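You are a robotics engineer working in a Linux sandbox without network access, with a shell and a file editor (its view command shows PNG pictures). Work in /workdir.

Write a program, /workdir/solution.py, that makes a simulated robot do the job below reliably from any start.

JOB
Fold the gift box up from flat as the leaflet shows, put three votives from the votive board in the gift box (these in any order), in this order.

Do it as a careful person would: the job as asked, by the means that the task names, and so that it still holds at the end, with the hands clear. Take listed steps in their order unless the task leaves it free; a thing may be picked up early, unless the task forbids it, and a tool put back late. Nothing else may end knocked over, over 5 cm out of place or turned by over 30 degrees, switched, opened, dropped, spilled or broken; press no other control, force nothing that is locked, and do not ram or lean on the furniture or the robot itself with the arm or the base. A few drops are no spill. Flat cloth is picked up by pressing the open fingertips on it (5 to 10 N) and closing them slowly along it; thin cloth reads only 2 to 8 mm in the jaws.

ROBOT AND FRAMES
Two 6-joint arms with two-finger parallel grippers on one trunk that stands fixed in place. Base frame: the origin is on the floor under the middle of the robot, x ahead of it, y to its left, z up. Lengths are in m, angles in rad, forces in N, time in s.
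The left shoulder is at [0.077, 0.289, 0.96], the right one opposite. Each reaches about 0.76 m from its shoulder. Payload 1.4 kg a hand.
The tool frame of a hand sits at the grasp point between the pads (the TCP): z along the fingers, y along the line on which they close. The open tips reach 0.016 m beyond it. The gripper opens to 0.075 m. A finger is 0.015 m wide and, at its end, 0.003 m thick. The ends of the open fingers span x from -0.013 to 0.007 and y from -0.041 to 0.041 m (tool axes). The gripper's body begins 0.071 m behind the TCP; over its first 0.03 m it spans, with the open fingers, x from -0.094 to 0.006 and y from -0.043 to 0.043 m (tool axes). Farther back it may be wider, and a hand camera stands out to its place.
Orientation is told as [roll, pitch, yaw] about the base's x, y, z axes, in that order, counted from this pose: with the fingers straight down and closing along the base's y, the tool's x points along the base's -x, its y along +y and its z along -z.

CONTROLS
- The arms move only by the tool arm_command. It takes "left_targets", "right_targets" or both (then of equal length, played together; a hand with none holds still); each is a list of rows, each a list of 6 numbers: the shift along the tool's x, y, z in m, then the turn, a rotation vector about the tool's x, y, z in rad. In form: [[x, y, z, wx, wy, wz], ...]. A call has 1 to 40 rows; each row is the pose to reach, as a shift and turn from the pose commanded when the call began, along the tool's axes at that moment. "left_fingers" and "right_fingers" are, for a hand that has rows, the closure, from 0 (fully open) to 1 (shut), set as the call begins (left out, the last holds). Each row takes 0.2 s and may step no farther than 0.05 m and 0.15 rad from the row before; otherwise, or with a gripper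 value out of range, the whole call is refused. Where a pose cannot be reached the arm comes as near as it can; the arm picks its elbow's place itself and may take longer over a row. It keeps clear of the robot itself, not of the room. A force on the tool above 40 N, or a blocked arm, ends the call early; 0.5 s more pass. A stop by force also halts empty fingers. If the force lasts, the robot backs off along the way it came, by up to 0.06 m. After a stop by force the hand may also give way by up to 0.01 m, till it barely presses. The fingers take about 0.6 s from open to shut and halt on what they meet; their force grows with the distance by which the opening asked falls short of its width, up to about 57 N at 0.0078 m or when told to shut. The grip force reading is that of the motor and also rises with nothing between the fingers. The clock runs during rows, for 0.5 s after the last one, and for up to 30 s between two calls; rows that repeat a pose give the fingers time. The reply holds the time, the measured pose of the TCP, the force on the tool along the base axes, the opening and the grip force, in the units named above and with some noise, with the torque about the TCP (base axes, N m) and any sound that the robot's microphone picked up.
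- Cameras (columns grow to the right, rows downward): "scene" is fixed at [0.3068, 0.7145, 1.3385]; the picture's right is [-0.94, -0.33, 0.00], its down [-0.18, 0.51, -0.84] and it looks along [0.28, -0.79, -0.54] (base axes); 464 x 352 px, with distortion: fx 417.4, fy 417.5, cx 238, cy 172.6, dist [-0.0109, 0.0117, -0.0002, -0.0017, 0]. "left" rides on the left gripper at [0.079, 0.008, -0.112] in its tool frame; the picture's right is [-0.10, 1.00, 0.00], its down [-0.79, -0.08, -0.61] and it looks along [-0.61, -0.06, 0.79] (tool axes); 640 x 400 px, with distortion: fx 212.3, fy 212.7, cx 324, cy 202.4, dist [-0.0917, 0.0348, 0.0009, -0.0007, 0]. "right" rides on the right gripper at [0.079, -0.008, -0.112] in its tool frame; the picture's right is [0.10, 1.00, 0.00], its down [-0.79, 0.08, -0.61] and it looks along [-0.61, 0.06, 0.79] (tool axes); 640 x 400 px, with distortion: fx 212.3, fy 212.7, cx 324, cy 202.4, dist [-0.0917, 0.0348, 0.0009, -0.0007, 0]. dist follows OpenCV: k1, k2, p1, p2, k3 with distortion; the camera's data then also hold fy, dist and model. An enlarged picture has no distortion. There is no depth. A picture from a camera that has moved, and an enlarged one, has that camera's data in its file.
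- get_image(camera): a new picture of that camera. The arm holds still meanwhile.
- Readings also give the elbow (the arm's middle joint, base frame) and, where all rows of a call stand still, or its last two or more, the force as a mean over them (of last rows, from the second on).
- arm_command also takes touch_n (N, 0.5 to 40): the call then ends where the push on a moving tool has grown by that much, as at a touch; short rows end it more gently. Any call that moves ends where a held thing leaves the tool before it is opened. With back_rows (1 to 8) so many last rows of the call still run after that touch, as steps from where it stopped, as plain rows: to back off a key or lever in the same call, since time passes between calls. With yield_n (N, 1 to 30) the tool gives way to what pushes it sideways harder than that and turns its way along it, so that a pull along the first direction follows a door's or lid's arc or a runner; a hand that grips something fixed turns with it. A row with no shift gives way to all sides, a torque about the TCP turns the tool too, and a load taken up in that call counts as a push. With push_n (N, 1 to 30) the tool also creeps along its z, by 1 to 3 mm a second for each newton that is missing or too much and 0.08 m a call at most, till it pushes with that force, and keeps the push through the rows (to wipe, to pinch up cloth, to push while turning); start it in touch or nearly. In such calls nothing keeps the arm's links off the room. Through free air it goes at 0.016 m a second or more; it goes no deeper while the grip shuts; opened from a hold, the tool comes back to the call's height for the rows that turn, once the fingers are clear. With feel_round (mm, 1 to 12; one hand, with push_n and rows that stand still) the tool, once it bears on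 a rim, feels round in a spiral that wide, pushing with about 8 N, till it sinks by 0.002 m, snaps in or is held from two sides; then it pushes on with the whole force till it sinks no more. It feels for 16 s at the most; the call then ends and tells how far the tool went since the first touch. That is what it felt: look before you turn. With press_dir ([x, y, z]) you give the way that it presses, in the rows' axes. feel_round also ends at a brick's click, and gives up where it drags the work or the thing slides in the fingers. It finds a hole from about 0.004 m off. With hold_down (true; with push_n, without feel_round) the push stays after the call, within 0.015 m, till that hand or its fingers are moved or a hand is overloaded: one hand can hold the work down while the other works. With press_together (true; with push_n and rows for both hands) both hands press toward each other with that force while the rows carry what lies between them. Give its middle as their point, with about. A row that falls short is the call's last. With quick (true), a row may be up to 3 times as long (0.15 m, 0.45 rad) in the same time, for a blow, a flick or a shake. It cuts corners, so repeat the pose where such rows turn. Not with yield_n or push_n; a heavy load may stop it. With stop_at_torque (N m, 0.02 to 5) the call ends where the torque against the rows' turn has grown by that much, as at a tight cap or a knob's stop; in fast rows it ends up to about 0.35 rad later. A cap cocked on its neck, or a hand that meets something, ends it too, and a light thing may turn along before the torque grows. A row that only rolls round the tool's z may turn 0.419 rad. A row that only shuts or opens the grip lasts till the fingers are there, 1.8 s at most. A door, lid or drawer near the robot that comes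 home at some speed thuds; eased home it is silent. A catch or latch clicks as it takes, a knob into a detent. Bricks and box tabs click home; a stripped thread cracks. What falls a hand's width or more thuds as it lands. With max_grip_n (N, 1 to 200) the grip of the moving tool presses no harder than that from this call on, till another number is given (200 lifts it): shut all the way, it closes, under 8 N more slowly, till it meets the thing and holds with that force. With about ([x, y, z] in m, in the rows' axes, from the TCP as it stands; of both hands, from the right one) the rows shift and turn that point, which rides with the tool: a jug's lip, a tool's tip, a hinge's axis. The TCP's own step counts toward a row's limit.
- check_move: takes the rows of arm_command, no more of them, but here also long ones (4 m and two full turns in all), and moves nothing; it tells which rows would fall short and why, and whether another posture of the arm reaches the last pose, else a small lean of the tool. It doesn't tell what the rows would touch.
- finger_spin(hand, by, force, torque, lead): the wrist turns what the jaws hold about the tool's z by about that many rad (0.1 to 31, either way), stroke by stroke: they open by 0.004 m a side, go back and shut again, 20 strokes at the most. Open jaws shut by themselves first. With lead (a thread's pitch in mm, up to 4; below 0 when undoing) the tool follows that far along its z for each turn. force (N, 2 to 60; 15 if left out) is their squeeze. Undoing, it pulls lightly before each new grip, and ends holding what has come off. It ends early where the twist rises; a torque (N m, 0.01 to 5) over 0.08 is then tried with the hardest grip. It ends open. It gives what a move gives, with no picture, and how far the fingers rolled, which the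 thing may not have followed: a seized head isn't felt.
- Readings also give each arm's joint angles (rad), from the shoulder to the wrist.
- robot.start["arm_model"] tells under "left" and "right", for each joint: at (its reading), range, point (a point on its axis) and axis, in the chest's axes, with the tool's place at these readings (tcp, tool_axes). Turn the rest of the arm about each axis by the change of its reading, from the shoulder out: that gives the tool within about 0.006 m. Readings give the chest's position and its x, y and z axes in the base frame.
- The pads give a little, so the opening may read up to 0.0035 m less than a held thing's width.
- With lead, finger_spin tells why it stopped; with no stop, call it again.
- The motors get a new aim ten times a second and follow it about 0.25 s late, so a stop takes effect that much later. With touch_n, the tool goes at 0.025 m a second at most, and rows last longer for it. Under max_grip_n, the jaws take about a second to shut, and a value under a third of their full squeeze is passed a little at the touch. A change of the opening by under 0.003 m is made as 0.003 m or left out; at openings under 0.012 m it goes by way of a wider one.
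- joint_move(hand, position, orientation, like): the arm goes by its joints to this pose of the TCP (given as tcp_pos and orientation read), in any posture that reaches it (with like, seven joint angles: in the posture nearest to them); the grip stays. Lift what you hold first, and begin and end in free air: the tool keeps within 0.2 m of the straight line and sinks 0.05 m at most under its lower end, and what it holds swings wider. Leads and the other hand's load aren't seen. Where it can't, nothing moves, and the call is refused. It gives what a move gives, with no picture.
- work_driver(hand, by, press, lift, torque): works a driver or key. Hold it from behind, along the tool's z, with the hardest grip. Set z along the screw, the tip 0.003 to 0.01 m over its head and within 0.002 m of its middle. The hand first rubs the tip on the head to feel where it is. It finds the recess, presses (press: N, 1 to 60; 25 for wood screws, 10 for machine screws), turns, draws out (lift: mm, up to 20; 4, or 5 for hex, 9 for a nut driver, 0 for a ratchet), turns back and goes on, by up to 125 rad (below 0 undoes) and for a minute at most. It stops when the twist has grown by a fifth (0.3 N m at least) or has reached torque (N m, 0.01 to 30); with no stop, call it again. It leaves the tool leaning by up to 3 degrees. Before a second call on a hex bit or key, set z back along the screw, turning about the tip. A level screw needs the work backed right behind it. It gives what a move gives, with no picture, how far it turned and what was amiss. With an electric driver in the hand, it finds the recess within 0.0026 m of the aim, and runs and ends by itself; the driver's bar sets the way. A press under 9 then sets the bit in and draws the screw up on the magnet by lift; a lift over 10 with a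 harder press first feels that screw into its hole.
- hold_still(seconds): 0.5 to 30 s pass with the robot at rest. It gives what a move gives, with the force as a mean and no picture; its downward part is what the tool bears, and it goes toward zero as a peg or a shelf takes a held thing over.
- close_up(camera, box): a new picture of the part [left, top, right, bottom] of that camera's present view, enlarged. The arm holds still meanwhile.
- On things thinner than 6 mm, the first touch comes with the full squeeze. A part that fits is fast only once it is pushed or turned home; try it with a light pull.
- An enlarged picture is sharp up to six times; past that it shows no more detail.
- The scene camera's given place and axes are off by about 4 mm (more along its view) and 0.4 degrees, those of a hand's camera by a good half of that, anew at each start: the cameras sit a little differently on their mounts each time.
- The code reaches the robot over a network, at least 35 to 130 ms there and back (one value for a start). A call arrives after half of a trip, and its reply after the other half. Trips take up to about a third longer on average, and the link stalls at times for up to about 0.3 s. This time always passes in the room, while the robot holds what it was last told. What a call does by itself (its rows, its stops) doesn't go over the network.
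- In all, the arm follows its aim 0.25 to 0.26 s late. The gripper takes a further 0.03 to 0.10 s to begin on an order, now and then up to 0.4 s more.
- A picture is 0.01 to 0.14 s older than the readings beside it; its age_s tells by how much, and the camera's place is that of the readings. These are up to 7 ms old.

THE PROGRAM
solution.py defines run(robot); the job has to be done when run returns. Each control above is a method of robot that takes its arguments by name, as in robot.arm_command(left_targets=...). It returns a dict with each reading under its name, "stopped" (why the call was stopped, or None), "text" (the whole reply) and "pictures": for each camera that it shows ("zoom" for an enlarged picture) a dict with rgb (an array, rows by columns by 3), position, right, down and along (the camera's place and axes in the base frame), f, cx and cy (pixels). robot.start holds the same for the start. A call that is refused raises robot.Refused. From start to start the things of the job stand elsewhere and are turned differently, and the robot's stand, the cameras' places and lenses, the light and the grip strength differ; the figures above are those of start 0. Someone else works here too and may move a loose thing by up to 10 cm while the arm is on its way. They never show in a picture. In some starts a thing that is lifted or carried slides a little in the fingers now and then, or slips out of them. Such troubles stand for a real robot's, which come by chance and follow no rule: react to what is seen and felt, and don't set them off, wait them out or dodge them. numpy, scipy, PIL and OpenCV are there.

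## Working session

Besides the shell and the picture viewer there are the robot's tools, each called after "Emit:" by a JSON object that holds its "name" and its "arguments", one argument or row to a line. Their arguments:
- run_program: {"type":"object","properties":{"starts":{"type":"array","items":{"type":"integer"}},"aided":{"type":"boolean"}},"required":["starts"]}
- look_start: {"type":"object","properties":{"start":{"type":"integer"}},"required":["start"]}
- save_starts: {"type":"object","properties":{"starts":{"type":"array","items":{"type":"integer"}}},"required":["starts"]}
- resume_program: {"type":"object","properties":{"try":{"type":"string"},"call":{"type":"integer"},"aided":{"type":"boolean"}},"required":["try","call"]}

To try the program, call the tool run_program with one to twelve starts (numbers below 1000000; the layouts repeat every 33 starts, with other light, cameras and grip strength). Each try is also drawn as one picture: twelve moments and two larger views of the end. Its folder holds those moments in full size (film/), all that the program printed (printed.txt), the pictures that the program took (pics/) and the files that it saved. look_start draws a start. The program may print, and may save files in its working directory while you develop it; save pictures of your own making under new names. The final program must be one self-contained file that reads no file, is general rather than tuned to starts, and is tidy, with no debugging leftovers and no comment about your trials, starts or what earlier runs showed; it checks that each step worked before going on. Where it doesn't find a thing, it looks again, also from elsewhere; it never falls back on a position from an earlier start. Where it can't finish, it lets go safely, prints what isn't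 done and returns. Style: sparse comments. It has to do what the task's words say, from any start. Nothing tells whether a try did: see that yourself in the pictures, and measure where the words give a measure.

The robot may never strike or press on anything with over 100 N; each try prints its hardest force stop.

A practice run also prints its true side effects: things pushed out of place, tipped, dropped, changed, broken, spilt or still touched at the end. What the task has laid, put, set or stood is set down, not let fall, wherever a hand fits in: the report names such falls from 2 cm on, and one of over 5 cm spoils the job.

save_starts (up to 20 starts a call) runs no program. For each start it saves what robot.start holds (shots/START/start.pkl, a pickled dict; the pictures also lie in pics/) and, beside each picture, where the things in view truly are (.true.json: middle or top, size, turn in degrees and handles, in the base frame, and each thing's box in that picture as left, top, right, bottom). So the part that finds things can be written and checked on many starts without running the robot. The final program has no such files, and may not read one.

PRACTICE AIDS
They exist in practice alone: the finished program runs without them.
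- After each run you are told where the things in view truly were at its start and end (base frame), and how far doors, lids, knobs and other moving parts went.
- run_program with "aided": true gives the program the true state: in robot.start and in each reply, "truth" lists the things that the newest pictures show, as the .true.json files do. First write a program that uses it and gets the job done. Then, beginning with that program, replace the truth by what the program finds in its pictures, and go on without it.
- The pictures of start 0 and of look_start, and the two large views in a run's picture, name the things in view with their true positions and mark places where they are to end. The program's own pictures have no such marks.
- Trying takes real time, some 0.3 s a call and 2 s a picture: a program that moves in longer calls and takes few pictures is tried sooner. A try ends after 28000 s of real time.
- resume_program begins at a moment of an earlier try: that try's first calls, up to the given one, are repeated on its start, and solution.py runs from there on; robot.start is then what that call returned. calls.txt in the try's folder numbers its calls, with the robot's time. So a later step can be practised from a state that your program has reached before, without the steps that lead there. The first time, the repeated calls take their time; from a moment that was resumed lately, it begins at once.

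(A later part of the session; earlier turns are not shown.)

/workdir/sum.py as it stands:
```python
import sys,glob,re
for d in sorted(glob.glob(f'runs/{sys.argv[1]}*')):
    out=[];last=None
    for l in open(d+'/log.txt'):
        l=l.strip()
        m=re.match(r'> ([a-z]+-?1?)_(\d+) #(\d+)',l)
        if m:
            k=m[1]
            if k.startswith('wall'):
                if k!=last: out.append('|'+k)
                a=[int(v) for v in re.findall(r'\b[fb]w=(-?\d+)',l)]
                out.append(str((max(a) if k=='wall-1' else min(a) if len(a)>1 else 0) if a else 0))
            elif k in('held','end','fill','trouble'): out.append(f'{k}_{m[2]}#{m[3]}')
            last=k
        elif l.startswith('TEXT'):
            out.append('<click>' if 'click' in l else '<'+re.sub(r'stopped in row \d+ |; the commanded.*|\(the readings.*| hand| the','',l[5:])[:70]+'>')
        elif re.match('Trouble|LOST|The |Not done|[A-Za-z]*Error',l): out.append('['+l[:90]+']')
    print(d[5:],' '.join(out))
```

Emit:
{"name": "run_program", "arguments": {
  "starts": [48,49,50,51,52,53,54,67],
  "aided": true
}}

```text
start 48: the program ran to its end; ended at 708 s after 460 calls; force stops 0; side effects: none; picture: runs/094_start48/film.png
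truly, at the start (base frame, m): gift box middle [0.493, 0.194, 0.741], turned -62.0 degrees; votive middle [0.512, -0.181, 0.769], turned -131.0 degrees; gift box inside top [0.496, 0.196, 0.743], turned -62.0 degrees; votive middle [0.577, -0.238, 0.769], turned -131.0 degrees; votive middle [0.446, -0.124, 0.769], turned -131.0 degrees; gift box front wall middle [0.419, 0.154, 0.741], turned to -0.0 degrees (shut 90.0, open 0.0); gift box left front ear middle [0.362, 0.265, 0.741], turned to -0.0 degrees (shut 90.0, open 0.0); gift box right front ear middle [0.48, 0.045, 0.741], turned to -0.0 degrees (shut 90.0, open 0.0); gift box left outer wall middle [0.431, 0.308, 0.741], turned to 0.0 degrees (shut 90.0, open 0.0); gift box left wall top middle [0.417, 0.335, 0.741], turned to -0.0 degrees (shut 90.0, open 0.0); gift box right outer wall middle [0.554, 0.079, 0.741], turned to 0.0 degrees (shut 90.0, open 0.0); gift box left inner wall middle [0.403, 0.36, 0.741], turned to -0.0 degrees (shut 90.0, open 0.0); gift box right wall top middle [0.568, 0.053, 0.741], turned to -0.0 degrees (shut 90.0, open 0.0); gift box back wall middle [0.566, 0.233, 0.741], turned to -0.0 degrees (shut 90.0, open 0.0); gift box right inner wall middle [0.582, 0.027, 0.741], turned to -0.0 degrees (shut 90.0, open 0.0); gift box left back ear middle [0.506, 0.342, 0.741], turned to 0.0 degrees (shut 90.0, open 0.0)
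truly, at the end (base frame, m): gift box middle [0.414, 0.175, 0.741], turned -88.0 degrees; votive middle [0.512, -0.181, 0.769], turned -131.0 degrees; gift box inside top [0.418, 0.175, 0.743], turned -88.0 degrees; votive middle [0.577, -0.238, 0.769], turned -131.0 degrees; votive middle [0.446, -0.124, 0.769], turned -131.0 degrees; gift box left wall top middle [0.409, 0.313, 0.785], turned to 40.4 degrees (shut 90.0, open 0.0); gift box left inner wall middle [0.41, 0.289, 0.797], turned to 69.8 degrees (shut 90.0, open 0.0); gift box left front ear middle [0.379, 0.274, 0.766], turned to 89.3 degrees (shut 90.0, open 0.0); gift box left outer wall middle [0.41, 0.296, 0.762], turned to 48.5 degrees (shut 90.0, open 0.0); gift box left back ear middle [0.444, 0.276, 0.768], turned to 89.3 degrees (shut 90.0, open 0.0); gift box front wall middle [0.359, 0.172, 0.768], turned to 91.4 degrees (shut 90.0, open 0.0); votive board middle [0.512, -0.181, 0.743], turned -131.0 degrees; gift box back wall middle [0.473, 0.177, 0.768], turned to 86.0 degrees (shut 90.0, open 0.0); gift box right inner wall middle [0.422, -0.014, 0.743], turned to 0.4 degrees (shut 90.0, open 0.0); mailing box middle [0.639, 0.523, 0.762], turned -167.0 degrees; gift box right front ear middle [0.35, 0.051, 0.767], turned to -32.2 degrees (shut 90.0, open 0.0)
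truly, parts that move: gift box front wall turns from 90 (shut) to 0 (open) degrees: -0 at the start, -0 to 159 on the way, 91.4 at the end; gift box left front ear turns from 90 (shut) to 0 (open) degrees: -0 at the start, -60.2 to 172 on the way, 89.3 at the end; gift box right front ear turns from 90 (shut) to 0 (open) degrees: -0 at the start, -60.2 to -0 on the way, -32.2 at the end; gift box left outer wall turns from 90 (shut) to 0 (open) degrees: 0 at the start, -2.8 to 90.4 on the way, 48.5 at the end; gift box left wall top turns from 90 (shut) to 0 (open) degrees: -0 at the start, -0 to 71 on the way, 40.4 at the end; gift box right outer wall turns from 90 (shut) to 0 (open) degrees: 0 at the start, 0 to 2.1 on the way, 0.5 at the end; gift box left inner wall turns from 90 (shut) to 0 (open) degrees: -0 at the start, -0.8 to 118.1 on the way, 69.8 at the end; gift box right wall top turns from 90 (shut) to 0 (open) degrees: -0 at the start, -0 to 0.6 on the way, 0.6 at the end

start 49: the program ran to its end; ended at 937 s after 574 calls; force stops 1, the hardest at 40 N; side effects: none; picture: runs/094_start49/film.png
truly, at the start (base frame, m): gift box middle [0.498, 0.132, 0.741], turned -63.0 degrees; votive middle [0.5, -0.241, 0.769], turned 89.0 degrees; gift box inside top [0.502, 0.134, 0.743], turned -63.0 degrees; votive middle [0.674, -0.245, 0.769], turned 89.0 degrees; votive middle [0.587, -0.243, 0.769], turned 89.0 degrees; gift box left front ear middle [0.369, 0.206, 0.741], turned to -0.0 degrees (shut 90.0, open 0.0); gift box front wall middle [0.424, 0.094, 0.741], turned to -0.0 degrees (shut 90.0, open 0.0); gift box left outer wall middle [0.439, 0.248, 0.741], turned to 0.0 degrees (shut 90.0, open 0.0);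 gift box right front ear middle [0.483, -0.016, 0.741], turned to 0.0 degrees (shut 90.0, open 0.0); gift box left wall top middle [0.425, 0.274, 0.741], turned to -0.0 degrees (shut 90.0, open 0.0); gift box left inner wall middle [0.412, 0.301, 0.741], turned to -0.0 degrees (shut 90.0, open 0.0); gift box right outer wall middle [0.558, 0.017, 0.741], turned to 0.0 degrees (shut 90.0, open 0.0); gift box left back ear middle [0.514, 0.28, 0.741], turned to 0.0 degrees (shut 90.0, open 0.0); gift box back wall middle [0.572, 0.17, 0.741], turned to -0.0 degrees (shut 90.0, open 0.0); gift box right wall top middle [0.571, -0.01, 0.741], turned to -0.0 degrees (shut 90.0, open 0.0); gift box right inner wall middle [0.585, -0.036, 0.741], turned to -0.0 degrees (shut 90.0, open 0.0)
truly, at the end (base frame, m): gift box middle [0.422, 0.003, 0.741], turned 89.0 degrees; votive middle [0.424, 0.05, 0.766], turned 165.0 degrees; gift box inside top [0.418, 0.003, 0.743], turned 89.0 degrees; votive middle [0.413, -0.023, 0.766], turned 165.0 degrees; votive middle [0.488, -0.247, 0.769], turned 92.0 degrees; gift box left wall top middle [0.419, -0.097, 0.795], turned to 88.4 degrees (shut 90.0, open 0.0); gift box left outer wall middle [0.419, -0.1, 0.768], turned to 89.5 degrees (shut 90.0, open 0.0); gift box left inner wall middle [0.419, -0.093, 0.769], turned to 90.8 degrees (shut 90.0, open 0.0); mailing box middle [0.589, 0.479, 0.762], turned 126.0 degrees; votive board middle [0.587, -0.243, 0.743], turned 89.0 degrees; gift box right wall top middle [0.424, 0.103, 0.795], turned to 87.5 degrees (shut 90.0, open 0.0); gift box right outer wall middle [0.424, 0.107, 0.768], turned to 89.5 degrees (shut 90.0, open 0.0); gift box back wall middle [0.365, 0.005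, 0.768], turned to 90.4 degrees (shut 90.0, open 0.0); gift box right inner wall middle [0.424, 0.1, 0.769], turned to 91.8 degrees (shut 90.0, open 0.0); gift box front wall middle [0.478, 0.002, 0.768], turned to 90.3 degrees (shut 90.0, open 0.0)
truly, parts that move: gift box left front ear turns from 90 (shut) to 0 (open) degrees: -0 at the start, -78.2 to 172 on the way, 89.5 at the end; gift box front wall turns from 90 (shut) to 0 (open) degrees: -0 at the start, -0 to 163.2 on the way, 90.3 at the end; gift box left outer wall turns from 90 (shut) to 0 (open) degrees: 0 at the start, 0 to 90.5 on the way, 89.5 at the end; gift box right front ear turns from 90 (shut) to 0 (open) degrees: 0 at the start, -78.2 to 163.2 on the way, 89.5 at the end; gift box left wall top turns from 90 (shut) to 0 (open) degrees: -0 at the start, -0 to 98.8 on the way, 88.4 at the end; gift box left inner wall turns from 90 (shut) to 0 (open) degrees: -0 at the start, -0 to 110.6 on the way, 90.8 at the end; gift box right outer wall turns from 90 (shut) to 0 (open) degrees: 0 at the start, -4 to 90.5 on the way, 89.5 at the end; gift box left back ear turns from 90 (shut) to 0 (open) degrees: 0 at the start, -53.8 to 169.3 on the way, 89.5 at the end

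start 50: the program ran to its end; ended at 936 s after 593 calls; force stops 0; side effects: none; picture: runs/094_start50/film.png
truly, at the start (base frame, m): gift box middle [0.442, 0.115, 0.741], turned -111.0 degrees; votive middle [0.402, -0.168, 0.769], turned -118.0 degrees; gift box inside top [0.446, 0.113, 0.743], turned -111.0 degrees; votive middle [0.478, -0.209, 0.769], turned -118.0 degrees; votive middle [0.555, -0.251, 0.769], turned -118.0 degrees; gift box right inner wall middle [0.375, -0.062, 0.741], turned to -0.0 degrees (shut 90.0, open 0.0); votive board middle [0.478, -0.209, 0.743], turned -118.0 degrees; gift box right wall top middle [0.385, -0.035, 0.741], turned to -0.0 degrees (shut 90.0, open 0.0); gift box right front ear middle [0.321, 0.027, 0.741], turned to 0.0 degrees (shut 90.0, open 0.0); gift box right outer wall middle [0.396, -0.007, 0.741], turned to 0.0 degrees (shut 90.0, open 0.0); gift box front wall middle [0.364, 0.144, 0.741], turned to -0.0 degrees (shut 90.0, open 0.0); gift box right back ear middle [0.474, -0.031, 0.741], turned to 0.0 degrees (shut 90.0, open 0.0); gift box left front ear middle [0.41, 0.26, 0.741], turned to -0.0 degrees (shut 90.0, open 0.0); gift box back wall middle [0.52, 0.085, 0.741], turned to -0.0 degrees (shut 90.0, open 0.0); gift box left outer wall middle [0.488, 0.236, 0.741], turned to 0.0 degrees (shut 90.0, open 0.0); gift box left wall top middle [0.498, 0.264, 0.741], turned to -0.0 degrees (shut 90.0, open 0.0)
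truly, at the end (base frame, m): gift box middle [0.37, 0.011, 0.741], turned 88.0 degrees; votive middle [0.37, 0.075, 0.766], turned -43.0 degrees; gift box inside top [0.366, 0.011, 0.743], turned 88.0 degrees; votive middle [0.37, 0.02, 0.766], turned -38.0 degrees; votive middle [0.366, -0.036, 0.766], turned -38.0 degrees; mailing box middle [0.465, 0.437, 0.762], turned 169.0 degrees; gift box left wall top middle [0.366, -0.089, 0.795], turned to 89.0 degrees (shut 90.0, open 0.0); votive board middle [0.478, -0.21, 0.743], turned -118.0 degrees; gift box left outer wall middle [0.365, -0.092, 0.768], turned to 89.5 degrees (shut 90.0, open 0.0); gift box left inner wall middle [0.366, -0.085, 0.769], turned to 90.2 degrees (shut 90.0, open 0.0); gift box right wall top middle [0.374, 0.111, 0.795], turned to 89.2 degrees (shut 90.0, open 0.0); gift box right outer wall middle [0.374, 0.115, 0.768], turned to 89.5 degrees (shut 90.0, open 0.0); gift box right inner wall middle [0.373, 0.107, 0.769], turned to 90.0 degrees (shut 90.0, open 0.0); gift box back wall middle [0.313, 0.013, 0.768], turned to 90.1 degrees (shut 90.0, open 0.0); gift box front wall middle [0.426, 0.009, 0.768], turned to 90.6 degrees (shut 90.0, open 0.0)
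truly, parts that move: gift box right inner wall turns from 90 (shut) to 0 (open) degrees: -0 at the start, -0 to 110.9 on the way, 90 at the end; gift box right wall top turns from 90 (shut) to 0 (open) degrees: -0 at the start, -0 to 99.3 on the way, 89.2 at the end; gift box right front ear turns from 90 (shut) to 0 (open) degrees: 0 at the start, -67.6 to 171 on the way, 89.5 at the end; gift box right outer wall turns from 90 (shut) to 0 (open) degrees: 0 at the start, -2.1 to 90.5 on the way, 89.5 at the end; gift box front wall turns from 90 (shut) to 0 (open) degrees: -0 at the start, -0 to 161.3 on the way, 90.6 at the end; gift box right back ear turns from 90 (shut) to 0 (open) degrees: 0 at the start, -37.1 to 171 on the way, 89.5 at the end; gift box left front ear turns from 90 (shut) to 0 (open) degrees: -0 at the start, -67.6 to 172 on the way, 89.5 at the end; gift box back wall turns from 90 (shut) to 0 (open) degrees: -0 at the start, -0 to 151.9 on the way, 90.1 at the end

start 51: the program ran to its end; ended at 960 s after 576 calls; force stops 0; side effects: none; picture: runs/094_start51/film.png
truly, at the start (base frame, m): gift box middle [0.531, 0.186, 0.741], turned -69.0 degrees; votive middle [0.575, -0.194, 0.769], turned -157.0 degrees; gift box inside top [0.535, 0.187, 0.743], turned -69.0 degrees; votive middle [0.541, -0.114, 0.769], turned -157.0 degrees; votive middle [0.609, -0.274, 0.769], turned -157.0 degrees; gift box front wall middle [0.454, 0.156, 0.741], turned to -0.0 degrees (shut 90.0, open 0.0); gift box left front ear middle [0.41, 0.273, 0.741], turned to -0.0 degrees (shut 90.0, open 0.0); gift box right front ear middle [0.5, 0.04, 0.741], turned to -0.0 degrees (shut 90.0, open 0.0); gift box left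 outer wall middle [0.485, 0.307, 0.741], turned to 0.0 degrees (shut 90.0, open 0.0); gift box left wall top middle [0.474, 0.335, 0.741], turned to -0.0 degrees (shut 90.0, open 0.0); gift box right outer wall middle [0.578, 0.065, 0.741], turned to 0.0 degrees (shut 90.0, open 0.0); gift box left inner wall middle [0.463, 0.363, 0.741], turned to -0.0 degrees (shut 90.0, open 0.0); gift box right wall top middle [0.589, 0.037, 0.741], turned to -0.0 degrees (shut 90.0, open 0.0); gift box right inner wall middle [0.599, 0.009, 0.741], turned to -0.0 degrees (shut 90.0, open 0.0); gift box back wall middle [0.609, 0.216, 0.741], turned to -0.0 degrees (shut 90.0, open 0.0); gift box left back ear middle [0.563, 0.332, 0.741], turned to 0.0 degrees (shut 90.0, open 0.0)
truly, at the end (base frame, m): gift box middle [0.461, 0.067, 0.741], turned 89.0 degrees; votive middle [0.459, 0.124, 0.766], turned -100.0 degrees; gift box inside top [0.457, 0.067, 0.743], turned 89.0 degrees; votive middle [0.457, 0.071, 0.766], turned -79.0 degrees; votive middle [0.457, 0.018, 0.766], turned -75.0 degrees; gift box right wall top middle [0.463, 0.167, 0.795], turned to 88.8 degrees (shut 90.0, open 0.0); gift box right outer wall middle [0.463, 0.171, 0.768], turned to 89.5 degrees (shut 90.0, open 0.0); gift box right inner wall middle [0.463, 0.163, 0.769], turned to 90.4 degrees (shut 90.0, open 0.0); mailing box middle [0.58, 0.552, 0.762], turned 38.0 degrees; gift box left wall top middle [0.459, -0.033, 0.795], turned to 88.7 degrees (shut 90.0, open 0.0); votive board middle [0.575, -0.194, 0.743], turned -157.0 degrees; gift box left outer wall middle [0.459, -0.036, 0.768], turned to 89.5 degrees (shut 90.0, open 0.0); gift box left inner wall middle [0.459, -0.029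, 0.769], turned to 90.6 degrees (shut 90.0, open 0.0); gift box back wall middle [0.405, 0.068, 0.768], turned to 90.4 degrees (shut 90.0, open 0.0)
truly, parts that move: gift box front wall turns from 90 (shut) to 0 (open) degrees: -0 at the start, -0 to 148.2 on the way, 90.2 at the end; gift box left front ear turns from 90 (shut) to 0 (open) degrees: -0 at the start, -24.8 to 172 on the way, 89.5 at the end; gift box right front ear turns from 90 (shut) to 0 (open) degrees: -0 at the start, -24.8 to 170 on the way, 89.5 at the end; gift box left outer wall turns from 90 (shut) to 0 (open) degrees: 0 at the start, 0 to 90.5 on the way, 89.5 at the end; gift box left wall top turns from 90 (shut) to 0 (open) degrees: -0 at the start, -0 to 99.1 on the way, 88.7 at the end; gift box right outer wall turns from 90 (shut) to 0 (open) degrees: 0 at the start, -2.7 to 90.5 on the way, 89.5 at the end; gift box left inner wall turns from 90 (shut) to 0 (open) degrees: -0 at the start, -0 to 109.7 on the way, 90.6 at the end; gift box right wall top turns from 90 (shut) to 0 (open) degrees: -0 at the start, -0 to 99.8 on the way, 88.8 at the end

start 52: the program ran to its end; ended at 892 s after 559 calls; force stops 0; side effects: none; picture: runs/094_start52/film.png
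truly, at the start (base frame, m): gift box middle [0.474, 0.125, 0.741], turned 80.0 degrees; votive middle [0.624, -0.188, 0.769], turned 84.0 degrees; gift box inside top [0.47, 0.126, 0.743], turned 80.0 degrees; votive middle [0.451, -0.17, 0.769], turned 84.0 degrees; votive middle [0.537, -0.179, 0.769], turned 84.0 degrees; gift box back wall middle [0.392, 0.139, 0.741], turned to -0.0 degrees (shut 90.0, open 0.0); gift box left back ear middle [0.372, 0.016, 0.741], turned to 0.0 degrees (shut 90.0, open 0.0); gift box right back ear middle [0.414, 0.262, 0.741], turned to -0.0 degrees (shut 90.0, open 0.0); gift box left outer wall middle [0.451, -0.003, 0.741], turned to 0.0 degrees (shut 90.0, open 0.0); gift box left wall top middle [0.446, -0.033, 0.741], turned to -0.0 degrees (shut 90.0, open 0.0); gift box left inner wall middle [0.441, -0.061, 0.741], turned to -0.0 degrees (shut 90.0, open 0.0); gift box right outer wall middle [0.496, 0.253, 0.741], turned to 0.0 degrees (shut 90.0, open 0.0); gift box front wall middle [0.555, 0.111, 0.741], turned to -0.0 degrees (shut 90.0, open 0.0); gift box right wall top middle [0.501, 0.282, 0.741], turned to -0.0 degrees (shut 90.0, open 0.0); gift box left front ear middle [0.533, -0.012, 0.741], turned to -0.0 degrees (shut 90.0, open 0.0); gift box right inner wall middle [0.506, 0.311, 0.741], turned to -0.0 degrees (shut 90.0, open 0.0)
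truly, at the end (base frame, m): gift box middle [0.423, 0.011, 0.741], turned -90.0 degrees; votive middle [0.42, 0.071, 0.766], turned 154.0 degrees; gift box inside top [0.427, 0.011, 0.743], turned -90.0 degrees; votive middle [0.422, 0.01, 0.766], turned 115.0 degrees; votive middle [0.415, -0.054, 0.766], turned 170.0 degrees; mailing box middle [0.439, 0.553, 0.762], turned -90.0 degrees; gift box right wall top middle [0.423, -0.089, 0.795], turned to 88.1 degrees (shut 90.0, open 0.0); gift box right outer wall middle [0.423, -0.093, 0.768], turned to 89.5 degrees (shut 90.0, open 0.0); gift box right inner wall middle [0.423, -0.086, 0.769], turned to 91.1 degrees (shut 90.0, open 0.0); votive board middle [0.537, -0.18, 0.743], turned 84.0 degrees; gift box left wall top middle [0.423, 0.111, 0.795], turned to 89.4 degrees (shut 90.0, open 0.0); gift box left outer wall middle [0.423, 0.114, 0.768], turned to 89.5 degrees (shut 90.0, open 0.0); gift box front wall middle [0.367, 0.011, 0.768], turned to 90.6 degrees (shut 90.0, open 0.0); gift box left inner wall middle [0.423, 0.107, 0.769], turned to 89.8 degrees (shut 90.0, open 0.0); gift box back wall middle [0.48, 0.011, 0.768], turned to 89.4 degrees (shut 90.0, open 0.0)
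truly, parts that move: gift box back wall turns from 90 (shut) to 0 (open) degrees: -0 at the start, -0 to 148.7 on the way, 89.4 at the end; gift box left back ear turns from 90 (shut) to 0 (open) degrees: 0 at the start, -25.7 to 165.3 on the way, 89.5 at the end; gift box right back ear turns from 90 (shut) to 0 (open) degrees: -0 at the start, -25.7 to 168.2 on the way, 89.5 at the end; gift box left outer wall turns from 90 (shut) to 0 (open) degrees: 0 at the start, -2 to 90.5 on the way, 89.5 at the end; gift box left wall top turns from 90 (shut) to 0 (open) degrees: -0 at the start, -0 to 99.3 on the way, 89.4 at the end; gift box left inner wall turns from 90 (shut) to 0 (open) degrees: -0 at the start, -0 to 109.6 on the way, 89.8 at the end; gift box right outer wall turns from 90 (shut) to 0 (open) degrees: 0 at the start, 0 to 90.5 on the way, 89.5 at the end; gift box front wall turns from 90 (shut) to 0 (open) degrees: -0 at the start, -0 to 151.5 on the way, 90.6 at the end

start 53: the program ran to its end; ended at 890 s after 541 calls; force stops 0; side effects: none; picture: runs/094_start53/film.png
truly, at the start (base frame, m): gift box middle [0.416, 0.121, 0.741], turned 75.0 degrees; votive middle [0.564, -0.216, 0.769], turned -96.0 degrees; gift box inside top [0.412, 0.122, 0.743], turned 75.0 degrees; votive middle [0.478, -0.207, 0.769], turned -96.0 degrees; votive middle [0.651, -0.225, 0.769], turned -96.0 degrees; gift box back wall middle [0.335, 0.142, 0.741], turned to -0.0 degrees (shut 90.0, open 0.0); gift box left back ear middle [0.305, 0.021, 0.741], turned to 0.0 degrees (shut 90.0, open 0.0); gift box left inner wall middle [0.368, -0.062, 0.741], turned to -0.0 degrees (shut 90.0, open 0.0); gift box left outer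 wall middle [0.383, -0.005, 0.741], turned to 0.0 degrees (shut 90.0, open 0.0); gift box left wall top middle [0.376, -0.033, 0.741], turned to -0.0 degrees (shut 90.0, open 0.0); gift box right back ear middle [0.368, 0.262, 0.741], turned to -0.0 degrees (shut 90.0, open 0.0); gift box front wall middle [0.496, 0.1, 0.741], turned to -0.0 degrees (shut 90.0, open 0.0); gift box left front ear middle [0.463, -0.02, 0.741], turned to 0.0 degrees (shut 90.0, open 0.0); gift box right outer wall middle [0.449, 0.247, 0.741], turned to 0.0 degrees (shut 90.0, open 0.0); votive board middle [0.564, -0.216, 0.743], turned -96.0 degrees; gift box right wall top middle [0.456, 0.276, 0.741], turned to -0.0 degrees (shut 90.0, open 0.0)
truly, at the end (base frame, m): gift box middle [0.38, 0.052, 0.741], turned -92.0 degrees; votive middle [0.382, 0.113, 0.766], turned -25.0 degrees; gift box inside top [0.384, 0.052, 0.743], turned -92.0 degrees; votive middle [0.38, 0.056, 0.766], turned -10.0 degrees; votive middle [0.368, 0.003, 0.766], turned -11.0 degrees; mailing box middle [0.531, 0.422, 0.762], turned -16.0 degrees; gift box left wall top middle [0.382, 0.153, 0.795], turned to 88.8 degrees (shut 90.0, open 0.0); gift box right wall top middle [0.377, -0.048, 0.795], turned to 88.2 degrees (shut 90.0, open 0.0); gift box left outer wall middle [0.383, 0.156, 0.768], turned to 89.5 degrees (shut 90.0, open 0.0); gift box left inner wall middle [0.382, 0.149, 0.769], turned to 90.4 degrees (shut 90.0, open 0.0); gift box right outer wall middle [0.377, -0.051, 0.768], turned to 89.5 degrees (shut 90.0, open 0.0); gift box right inner wall middle [0.377, -0.044, 0.769], turned to 91.0 degrees (shut 90.0, open 0.0); votive board middle [0.564, -0.216, 0.743], turned -96.0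 degrees; gift box front wall middle [0.323, 0.054, 0.768], turned to 90.5 degrees (shut 90.0, open 0.0)
truly, parts that move: gift box back wall turns from 90 (shut) to 0 (open) degrees: -0 at the start, -0 to 162.5 on the way, 90.4 at the end; gift box left back ear turns from 90 (shut) to 0 (open) degrees: 0 at the start, -74.1 to 169.5 on the way, 89.5 at the end; gift box left inner wall turns from 90 (shut) to 0 (open) degrees: -0 at the start, -0 to 110.1 on the way, 90.4 at the end; gift box left outer wall turns from 90 (shut) to 0 (open) degrees: 0 at the start, -2 to 90.5 on the way, 89.5 at the end; gift box left wall top turns from 90 (shut) to 0 (open) degrees: -0 at the start, -0 to 98.8 on the way, 88.8 at the end; gift box right back ear turns from 90 (shut) to 0 (open) degrees: -0 at the start, -74.1 to 170.8 on the way, 89.5 at the end; gift box front wall turns from 90 (shut) to 0 (open) degrees: -0 at the start, -0 to 153.1 on the way, 90.5 at the end; gift box left front ear turns from 90 (shut) to 0 (open) degrees: 0 at the start, -40.9 to 170.4 on the way, 89.5 at the end

start 54: the program ran to its end; ended at 850 s after 523 calls; force stops 0; side effects: none; picture: runs/094_start54/film.png
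truly, at the start (base frame, m): gift box middle [0.488, 0.06, 0.741], turned -88.0 degrees; votive middle [0.445, -0.266, 0.769], turned -78.0 degrees; gift box inside top [0.492, 0.061, 0.743], turned -88.0 degrees; votive middle [0.615, -0.23, 0.769], turned -78.0 degrees; votive middle [0.53, -0.248, 0.769], turned -78.0 degrees; gift box front wall middle [0.405, 0.058, 0.741], turned to -0.0 degrees (shut 90.0, open 0.0); gift box left front ear middle [0.403, 0.182, 0.741], turned to -0.0 degrees (shut 90.0, open 0.0); gift box right front ear middle [0.41, -0.067, 0.741], turned to -0.0 degrees (shut 90.0, open 0.0); gift box left outer wall middle [0.484, 0.19, 0.741], turned to 0.0 degrees (shut 90.0, open 0.0); gift box left wall top middle [0.483, 0.22, 0.741], turned to -0.0 degrees (shut 90.0, open 0.0); gift box left inner wall middle [0.482, 0.25, 0.741], turned to -0.0 degrees (shut 90.0, open 0.0); gift box right outer wall middle [0.492, -0.069, 0.741], turned to 0.0 degrees (shut 90.0, open 0.0); gift box right inner wall middle [0.494, -0.129, 0.741], turned to -0.0 degrees (shut 90.0, open 0.0); gift box right wall top middle [0.493, -0.099, 0.741], turned to -0.0 degrees (shut 90.0, open 0.0); votive board middle [0.53, -0.248, 0.743], turned -78.0 degrees; gift box back wall middle [0.571, 0.063, 0.741], turned to -0.0 degrees (shut 90.0, open 0.0)
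truly, at the end (base frame, m): gift box middle [0.436, -0.013, 0.741], turned 87.0 degrees; votive middle [0.445, -0.266, 0.769], turned -78.0 degrees; gift box inside top [0.432, -0.013, 0.743], turned 87.0 degrees; votive middle [0.615, -0.23, 0.769], turned -78.0 degrees; votive middle [0.53, -0.248, 0.769], turned -78.0 degrees; gift box left wall top middle [0.431, -0.113, 0.795], turned to 90.2 degrees (shut 90.0, open 0.0); gift box left outer wall middle [0.43, -0.117, 0.768], turned to 89.5 degrees (shut 90.0, open 0.0); gift box left inner wall middle [0.431, -0.11, 0.768], turned to 89.1 degrees (shut 90.0, open 0.0); gift box back wall middle [0.379, -0.011, 0.768], turned to 89.9 degrees (shut 90.0, open 0.0); gift box front wall middle [0.492, -0.016, 0.768], turned to 89.4 degrees (shut 90.0, open 0.0); gift box right wall top middle [0.441, 0.087, 0.795], turned to 89.8 degrees (shut 90.0, open 0.0); mailing box middle [0.536, 0.424, 0.762], turned 7.0 degrees; votive board middle [0.53, -0.248, 0.743], turned -78.0 degrees; gift box right inner wall middle [0.44, 0.083, 0.769], turned to 89.4 degrees (shut 90.0, open 0.0); gift box right outer wall middle [0.441, 0.09, 0.768], turned to 89.5 degrees (shut 90.0, open 0.0)
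truly, parts that move: gift box front wall turns from 90 (shut) to 0 (open) degrees: -0 at the start, -0 to 148.3 on the way, 89.4 at the end; gift box left front ear turns from 90 (shut) to 0 (open) degrees: -0 at the start, -24.9 to 159.9 on the way, 89.5 at the end; gift box right front ear turns from 90 (shut) to 0 (open) degrees: -0 at the start, -24.9 to 155.8 on the way, 89.5 at the end; gift box left outer wall turns from 90 (shut) to 0 (open) degrees: 0 at the start, -1.6 to 90.5 on the way, 89.5 at the end; gift box left wall top turns from 90 (shut) to 0 (open) degrees: -0 at the start, -0.2 to 99.1 on the way, 90.2 at the end; gift box left inner wall turns from 90 (shut) to 0 (open) degrees: -0 at the start, -0 to 105.6 on the way, 89.1 at the end; gift box right outer wall turns from 90 (shut) to 0 (open) degrees: 0 at the start, -6.8 to 90.5 on the way, 89.5 at the end; gift box right inner wall turns from 90 (shut) to 0 (open) degrees: -0 at the start, -0 to 110.6 on the way, 89.4 at the end

start 67: the program ran to its end; ended at 849 s after 496 calls; force stops 1, the hardest at 40 N; side effects: none; picture: runs/094_start67/film.png
truly, at the start (base frame, m): gift box middle [0.448, 0.143, 0.741], turned -74.0 degrees; votive middle [0.434, -0.206, 0.769], turned -84.0 degrees; gift box inside top [0.452, 0.144, 0.743], turned -74.0 degrees; votive middle [0.521, -0.197, 0.769], turned -84.0 degrees; votive middle [0.607, -0.187, 0.769], turned -84.0 degrees; gift box front wall middle [0.368, 0.12, 0.741], turned to -0.0 degrees (shut 90.0, open 0.0); gift box left front ear middle [0.335, 0.24, 0.741], turned to -0.0 degrees (shut 90.0, open 0.0); gift box right front ear middle [0.404, 0.0, 0.741], turned to -0.0 degrees (shut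 90.0, open 0.0); gift box left outer wall middle [0.412, 0.268, 0.741], turned to 0.0 degrees (shut 90.0, open 0.0); gift box right outer wall middle [0.484, 0.018, 0.741], turned to 0.0 degrees (shut 90.0, open 0.0); gift box left wall top middle [0.404, 0.296, 0.741], turned to -0.0 degrees (shut 90.0, open 0.0); gift box right wall top middle [0.492, -0.011, 0.741], turned to -0.0 degrees (shut 90.0, open 0.0); gift box back wall middle [0.528, 0.166, 0.741], turned to -0.0 degrees (shut 90.0, open 0.0); gift box left inner wall middle [0.396, 0.325, 0.741], turned to -0.0 degrees (shut 90.0, open 0.0); gift box right inner wall middle [0.5, -0.039, 0.741], turned to -0.0 degrees (shut 90.0, open 0.0); gift box left back ear middle [0.492, 0.285, 0.741], turned to 0.0 degrees (shut 90.0, open 0.0)
truly, at the end (base frame, m): gift box middle [0.381, -0.037, 0.741], turned 88.0 degrees; votive middle [0.382, 0.029, 0.766], turned -7.0 degrees; gift box inside top [0.377, -0.037, 0.743], turned 88.0 degrees; votive middle [0.379, -0.027, 0.766], turned -10.0 degrees; votive middle [0.372, -0.083, 0.766], turned 0.0 degrees; gift box left wall top middle [0.378, -0.137, 0.795], turned to 88.3 degrees (shut 90.0, open 0.0); gift box left outer wall middle [0.378, -0.14, 0.768], turned to 89.5 degrees (shut 90.0, open 0.0); gift box left inner wall middle [0.378, -0.133, 0.769], turned to 91.0 degrees (shut 90.0, open 0.0); mailing box middle [0.498, 0.481, 0.762], turned -76.0 degrees; votive board middle [0.521, -0.197, 0.743], turned -84.0 degrees; gift box back wall middle [0.325, -0.035, 0.768], turned to 90.4 degrees (shut 90.0, open 0.0); gift box front wall middle [0.438, -0.039, 0.768], turned to 90.3 degrees (shut 90.0, open 0.0); gift box right wall top middle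 [0.385, 0.063, 0.795], turned to 88.6 degrees (shut 90.0, open 0.0); gift box right outer wall middle [0.385, 0.067, 0.768], turned to 89.5 degrees (shut 90.0, open 0.0); gift box right inner wall middle [0.385, 0.06, 0.769], turned to 90.6 degrees (shut 90.0, open 0.0)
truly, parts that move: gift box front wall turns from 90 (shut) to 0 (open) degrees: -0 at the start, -0 to 150.3 on the way, 90.3 at the end; gift box left front ear turns from 90 (shut) to 0 (open) degrees: -0 at the start, -31.1 to 169.6 on the way, 89.5 at the end; gift box right front ear turns from 90 (shut) to 0 (open) degrees: -0 at the start, -31.1 to 172 on the way, 89.5 at the end; gift box left outer wall turns from 90 (shut) to 0 (open) degrees: 0 at the start, 0 to 90.5 on the way, 89.5 at the end; gift box right outer wall turns from 90 (shut) to 0 (open) degrees: 0 at the start, -0.7 to 90.5 on the way, 89.5 at the end; gift box left wall top turns from 90 (shut) to 0 (open) degrees: -0 at the start, -0 to 99.4 on the way, 88.3 at the end; gift box right wall top turns from 90 (shut) to 0 (open) degrees: -0 at the start, -0 to 98.6 on the way, 88.6 at the end; gift box back wall turns from 90 (shut) to 0 (open) degrees: -0 at the start, -0 to 160.6 on the way, 90.4 at the end
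```

```bash
cd /workdir; python3 sum.py 094 | sed 's/<(left): force on tool passed its limit at 40 N >/<40N>/g' | cut -c1-520
```

```text
094_start48 |wall-1 14 23 29 59 79 89 |wall1 10 20 24 29 57 85 held_1#266 [Trouble in closing the first end: an end wall does not click home] trouble_1#403 held_2#435 [Trouble in closing the first end: an end wall does not click home] trouble_2#455
094_start49 |wall-1 16 25 31 52 79 92 |wall1 15 23 29 <40N> 34 60 88 held_1#269 <click> end_1#341 held_2#371 <click> end_2#440 fill_1#462 fill_2#489 fill_3#499 fill_4#525 fill_5#553 [Trouble in putting the votives in: a votive is out of reach] trouble_1#555 fill_6#570 [Trouble in putting the votives in: a votive is out of reach] trouble_2#572
094_start50 |wall-1 14 22 28 34 61 78 89 |wall1 13 22 27 32 60 84 held_1#278 <click> end_1#360 held_2#401 <click> end_2#473 fill_1#505 fill_2#531 fill_3#563 fill_4#591 [The box is folded and holds three votives.]
094_start51 |wall-1 14 22 29 36 64 82 |wall1 14 22 29 34 57 82 held_1#274 <click> end_1#355 held_2#386 <(left): held thing left tool> <click> <right out of reach, approached as far as arm can: row 1 (row 1: arm ca> end_2#472 fill_1#494 fill_2#523 fill_3#547 fill_4#574 [The box is folded and holds three votives.]
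094_start52 |wall-1 14 22 28 34 61 80 |wall1 14 22 29 35 59 81 held_1#277 <click> end_1#357 held_2#389 <click> end_2#460 fill_1#481 fill_2#507 fill_3#532 fill_4#557 [The box is folded and holds three votives.]
094_start53 |wall-1 13 22 27 61 78 89 |wall1 11 20 26 58 83 held_1#247 <(left): held thing left tool> <click> end_1#320 held_2#351 <(left): held thing left tool> <click> end_2#435 fill_1#458 fill_2#486 fill_3#511 fill_4#539 [The box is folded and holds three votives.]
094_start54 |wall-1 15 23 28 34 57 80 |wall1 13 20 25 29 36 60 81 held_1#295 <click> end_1#365 held_2#401 <click> end_2#479 fill_1#500 <right out of reach, approached as far as arm can: row 5 (row 5: joint > [Trouble in putting the votives in: an arm fell short of its aim] trouble_1#501 <right out of reach, approached as far as arm can: row 2 (row 2: joint > [The right hand could not be taken away: an arm fell short of its aim] <left out of reach, approached as far as arm can: row 23 (row 23: arm w> fill_2#519 <rig
094_start67 |wall-1 14 23 29 58 82 |wall1 14 23 <40N> 29 56 84 held_1#226 <click> end_1#297 held_2#317 <click> end_2#388 fill_1#412 fill_2#439 fill_3#464 fill_4#494 [The box is folded and holds three votives.]
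```

```bash
cd /workdir; awk '/^> flap_1/{f=1} f' runs/094_start48/log.txt | head -30 | sed -E 's/ [rl][bf]e=-?[0-9]+//g; s/ box 0\./ b /' | cut -c4-160; grep "end stance\|^> held\|look#2[56]" runs/094_start48/log.txt | cut -c1-140 | head -8
```

```text
lap_1 #332 clicks 0 bw=88 fw=92 liw=1 low=27 lwt=29 row=1 b 421 0.170 -79
upright: +[-141.4 -15.8 54.5] -[-103.8 -15.6 77.2] al -31.1 w 43.9 N 0 F [-2  2  0] bw=88 fw=92 liw=4 low=75 lwt=43 row=1 b 421 0.170 -79
c2_5: +[-125.9 -16.4 55.0] -[-88.3 -16.3 77.6] al -31.1 w 43.9 N 0 F [-1  3  0] bw=88 fw=92 liw=4 low=86 lwt=43 row=1 b 421 0.170 -79
c2_15: +[-120.6 -16.6 54.2] -[-83.1 -16.4 76.9] al -31.2 w 43.9 N 0 F [-2  2  0] bw=88 fw=92 liw=4 low=89 lwt=43 row=1 b 421 0.170 -79
c2_30: +[-116.0 -16.7 49.6] -[-78.4 -16.6 72.3] al -31.1 w 43.9 N 0 F [-2  0  3] bw=88 fw=92 liw=6 low=90 lwt=51 row=1 b 421 0.170 -79
c2_45: +[-114.5 -16.3 46.9] -[-76.8 -16.3 69.3] al -30.7 w 43.9 N 0 F [-1  1  3] bw=88 fw=92 liw=6 low=90 lwt=56 row=1 b 421 0.170 -79
c2_60: +[-113.2 -16.1 40.8] -[-75.0 -16.3 63.1] al -30.3 w 44.2 N 2 F [-1  1  4] bw=88 fw=92 liw=11 low=90 lwt=66 row=1 b 421 0.170 -79
c2_75: +[-112.9 -16.1 35.7] -[-74.5 -16.1 58.0] al -30.2 w 44.4 N 2 F [1 1 6] bw=88 fw=92 liw=22 low=90 lwt=67 row=1 b 421 0.170 -79
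c2_90: +[-112.9 -16.1 33.0] -[-74.6 -16.2 55.1] al -30.0 w 44.2 N 1 F [-1  0  9] bw=88 fw=92 liw=28 low=90 lwt=68 row=1 b 421 0.170 -79
c2_100: +[-114.0 -16.1 27.7] -[-75.6 -16.2 49.5] al -29.6 w 44.2 N 2 F [-1  0  8] bw=88 fw=92 liw=43 low=90 lwt=68 row=1 b 421 0.170 -79
c3_47: +[-107.9 -16.7 29.7] -[-73.6 -16.9 42.1] al -19.9 w 36.5 N 1 F [2 1 3] bw=88 fw=92 liw=58 low=90 lwt=69 row=1 b 421 0.170 -79
c3_44: +[-104.6 -17.6 30.9] -[-75.0 -17.6 35.6] al -9.0 w 30.0 N 0 F [ 1 -2  3] bw=88 fw=92 liw=70 low=90 lwt=69 row=1 b 421 0.170 -79
c3_36: +[-102.8 -16.6 29.9] -[-77.9 -16.6 32.5] al -6.0 w 25.0 N 2 F [-1 -2  4] bw=88 fw=92 liw=79 low=90 lwt=70 row=1 b 421 0.170 -79
c3_27: +[-102.6 -14.5 21.8] -[-77.4 -14.4 23.5] al -3.9 w 25.2 N 2 F [-1 -3  3] bw=88 fw=92 liw=84 low=90 lwt=71 row=1 b 421 0.170 -79
c3_18: +[-102.0 -13.5 13.8] -[-79.7 -13.4 13.8] al -0.2 w 22.3 N 2 F [-2 -2  2] bw=88 fw=92 liw=93 low=90 lwt=70 row=1 b 421 0.170 -79
olled_1 #347 clicks 0 bw=88 fw=92 liw=93 low=90 lwt=70 row=1 b 421 0.170 -79
squeezed: +[-103.7 -13.2 23.8] -[-95.1 -13.2 23.7] al 0.7 w 8.6 N 36 F [-1  0  0] bw=87 fw=92 liw=110 low=90 lwt=70 row=1 b 421 0.170 -79
eased: +[-105.2 -13.4 24.0] -[-92.5 -13.4 23.9] al 0.4 w 12.7 N 1 F [ 1  0 -1] bw=87 fw=92 liw=107 low=90 lwt=68 row=1 b 421 0.170 -79
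light: +[-104.3 -13.4 24.1] -[-95.7 -13.4 24.0] al 0.6 w 8.6 N 30 F [ 1 -1  0] bw=87 fw=92 liw=112 low=90 lwt=68 row=1 b 421 0.170 -79
slid: +[-106.2 -17.0 17.6] -[-97.6 -17.1 17.5] al 0.8 w 8.6 N 29 F [ 1  0 32] bw=87 fw=92 liw=112 low=90 lwt=68 row=1 b 421 0.170 -79
slid: +[-106.2 -17.0 17.5] -[-97.6 -17.1 17.4] al 0.8 w 8.6 N 30 F [ 2  0 32] bw=87 fw=92 liw=112 low=90 lwt=68 row=1 b 421 0.170 -79
slid: +[-106.2 -17.0 17.5] -[-97.6 -17.1 17.4] al 0.8 w 8.6 N 30 F [ 1  0 31] bw=87 fw=92 liw=112 low=90 lwt=68 row=1 b 421 0.170 -79
squeezed: +[-101.2 -15.0 22.9] -[-92.8 -15.0 22.9] al 0.1 w 8.4 N 41 F [-3  2  0] bw=87 fw=92 liw=113 low=90 lwt=66 row=1 b 421 0.170 -79
eased: +[-103.5 -14.5 24.4] -[-94.9 -14.6 24.4] al -0.2 w 8.6 N 37 F [ 1  0 -6] bw=86 fw=92 liw=112 low=90 lwt=68 row=1 b 421 0.171 -79
light: +[-103.4 -14.9 24.8] -[-94.8 -14.9 24.8] al -0.3 w 8.6 N 25 F [0 0 0] bw=86 fw=92 liw=113 low=90 lwt=67 row=1 b 421 0.171 -79
slid: +[-104.4 -17.0 20.8] -[-95.5 -17.1 20.8] al 0.0 w 8.9 N 25 F [-1  1 29] bw=86 fw=92 liw=113 low=90 lwt=67 row=1 b 421 0.171 -79
slid: +[-105.0 -17.7 18.1] -[-96.1 -17.8 18.0] al 0.1 w 8.9 N 26 F [ 1  1 30] bw=86 fw=92 liw=112 low=90 lwt=68 row=1 b 421 0.171 -79
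slid: +[-104.9 -17.2 17.6] -[-96.0 -17.3 17.6] al 0.0 w 8.9 N 26 F [ 0  0 30] bw=86 fw=92 liw=112 low=90 lwt=68 row=1 b 421 0.171 -79
squeezed: +[-101.5 -16.4 21.8] -[-93.1 -16.4 21.8] al -0.2 w 8.4 N 41 F [-1 -1  0] bw=86 fw=92 liw=114 low=90 lwt=66 row=1 b 421 0.171 -79
eased: +[-104.2 -15.7 22.8] -[-91.5 -15.7 22.9] al -0.6 w 12.7 N 1 F [ 1 -1 -3] bw=86 fw=92 liw=110 low=90 lwt=64 row=1 b 421 0.171 -79
  look#250 l 202 s0.06 0.427 0.180 0.743 -77.5 w-=92 e--=-33 e-+=-34 w+=88 e+-=-23 e++=-23 | T bw=85 fw=90 lbe=-22 lfe=-32 rbe=-22 rfe=-32 b
  look#253 r 190 s0.04 0.426 0.178 0.743 -77.8 w-=92 e--=-33 e-+=-34 w+=88 e+-=-23 e++=-23 | T bw=85 fw=90 lfe=-32 rbe=-22 rfe=-32 box 0.419
  look#255 r 114 s0.02 0.425 0.176 0.742 -78.3 w-=92 e--=-33 e-+=-34 w+=88 e+-=-23 e++=-23 | T bw=85 fw=90 lfe=-32 rbe=-22 rfe=-32 box 0.419
  look#257 r 89 s0.02 0.425 0.175 0.742 -78.5 w-=92 e--=-33 e-+=-34 w+=89 e+-=-23 e++=-23 | T bw=85 fw=90 lbe=-22 lfe=-32 rbe=-22 rfe=-32 bo
end stance 0 50 18 33
  look#259 r 101 s0.03 0.425 0.175 0.742 -78.3 w-=92 e--=-33 e-+=-34 w+=89 e+-=-23 e++=-23 | T bw=85 fw=90 lbe=-22 lfe=-32 rbe=-22 rfe=-32 b
> held_1 #266 clicks 0 bw=85 fw=92 lbe=-22 lfe=-32 rbe=-22 rfe=-32 box 0.421 0.172 -79
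end stance 0 50 18 33
```

```bash
cd /workdir && awk '/^> end_2/{f=1} f' runs/094_start54/log.txt | grep "TEXT\|votives\|stance\|^>\|in [a-z_]*$" | cut -c1-210 | head -20; echo;  awk '/^> fill_1/{f=1} f' runs/094_start49/log.txt | grep "votives\|stance\|^>\|put:" | cut -c1-100 | head -40 | tail -22
```

```text
> end_2 #479 clicks 2 lbe=90 liw=89 low=90 lwt=90 rbe=90 rfe=90 riw=89 row=90 rwt=90 box 0.422 0.037 111
  votives [ 637 -238][22 -8  3] [ 549 -258][ 19 -10   3] [ 461 -279][ 16 -13   3]
  votives [ 640 -222][25  8  2] [ 554 -242][24  6  2]
> fill_1 #500 clicks 2 bw=90 fw=89 lbe=90 lfe=90 liw=89 low=90 lwt=90 rbe=90 riw=89 row=90 rwt=90 box 0.436 -0.013 87
  TEXT right hand out of reach, approached as far as the arm can: row 5 (row 5: joint 4 at its end (1 is at the shoulder); short by 0.019 m and 0.052 rad)
Trouble in putting the votives in: an arm fell short of its aim
  File "solution.py", line 1388, in view_of
  File "solution.py", line 632, in fly
  File "solution.py", line 609, in send
> trouble_1 #501 clicks 2 bw=90 fw=89 lbe=90 lfe=90 liw=89 low=90 lwt=90 rbe=90 riw=89 rwt=90 box 0.436 -0.013 87
  TEXT right hand out of reach, approached as far as the arm can: row 2 (row 2: joint 4 at its end (1 is at the shoulder); short by 0.016 m and 0.035 rad)
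  TEXT left hand out of reach, approached as far as the arm can: row 23 (row 23: the arm would meet the other arm; short by 0.015 m and 0.0 rad)
  votives [ 640 -220][25 10  2] [ 554 -240][24  8  1]
> fill_2 #519 clicks 2 bw=90 fw=89 lbe=90 lfe=90 liw=89 low=90 lwt=90 rbe=90 riw=89 row=90 rwt=90 box 0.436 -0.013 87
  TEXT right hand out of reach, approached as far as the arm can: row 5 (row 5: joint 4 at its end (1 is at the shoulder); short by 0.019 m and 0.052 rad)
Trouble in putting the votives in: an arm fell short of its aim
  File "solution.py", line 1388, in view_of
  File "solution.py", line 632, in fly
  File "solution.py", line 609, in send
> trouble_2 #520 clicks 2 bw=90 fw=89 lbe=90 lfe=90 liw=89 low=90 lwt=90 rbe=90 riw=89 rwt=90 box 0.436 -0.013 87

  votives [437  50][13  0  2]
stance 22.0 -0.029
  votives [ 685 -261][ 11 -16   0] [ 597 -256][ 10 -13   0]
  votives [ 689 -259][ 15 -14  -1] [ 611 -259][ 24 -16   1]
   put: +[9.1 -26.8 14.0] -[12.7 17.2 13.1] al 1.2 w 44.1 N 24 F [-1  0  1] bw=90 fw=90 lbe=90 lfe=9
  votives [ 683 -255][  9 -10   1] [436  45][12 -5  4] [424 -27][11 -4  3]
> fill_4 #525 clicks 2 bw=90 fw=90 lbe=90 lfe=90 liw=91 low=90 lwt=88 rbe=90 riw=92 row=90 rwt=88 bo
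  votives [ 679 -263][  5 -18   1]
stance 42.0 -0.028
  votives [ 688 -260][ 14 -15  -3]
  votives [ 686 -255][ 12 -10  -1]
   put: +[225.3 86.3 17.0] -[269.7 93.2 17.0] al 0.0 w 44.9 N 24 F [ 0 -1  0] bw=90 fw=90 lbe=90 lfe
  votives [436  44][12 -6  4] [424 -27][11 -4  3]
> fill_5 #553 clicks 2 bw=90 fw=90 lbe=90 lfe=90 liw=91 low=90 lwt=88 rbe=90 riw=92 row=90 rwt=88 bo
  votives [ 495 -258][  7 -11   0]
Trouble in putting the votives in: a votive is out of reach
> trouble_1 #555 clicks 2 bw=90 fw=90 lbe=90 lfe=90 liw=91 low=90 lwt=88 rbe=90 rwt=88 box 0.422 0.0
  votives [437  42][13 -8  2] [424 -30][11 -7  2]
> fill_6 #570 clicks 2 bw=90 fw=90 lbe=90 lfe=90 liw=91 low=90 lwt=88 rbe=90 riw=92 row=90 rwt=88 bo
  votives [ 494 -258][  6 -11  -2]
Trouble in putting the votives in: a votive is out of reach
> trouble_2 #572 clicks 2 bw=90 fw=90 lbe=90 lfe=90 liw=91 low=90 lwt=88 rbe=90 rwt=88 box 0.422 0.0
```

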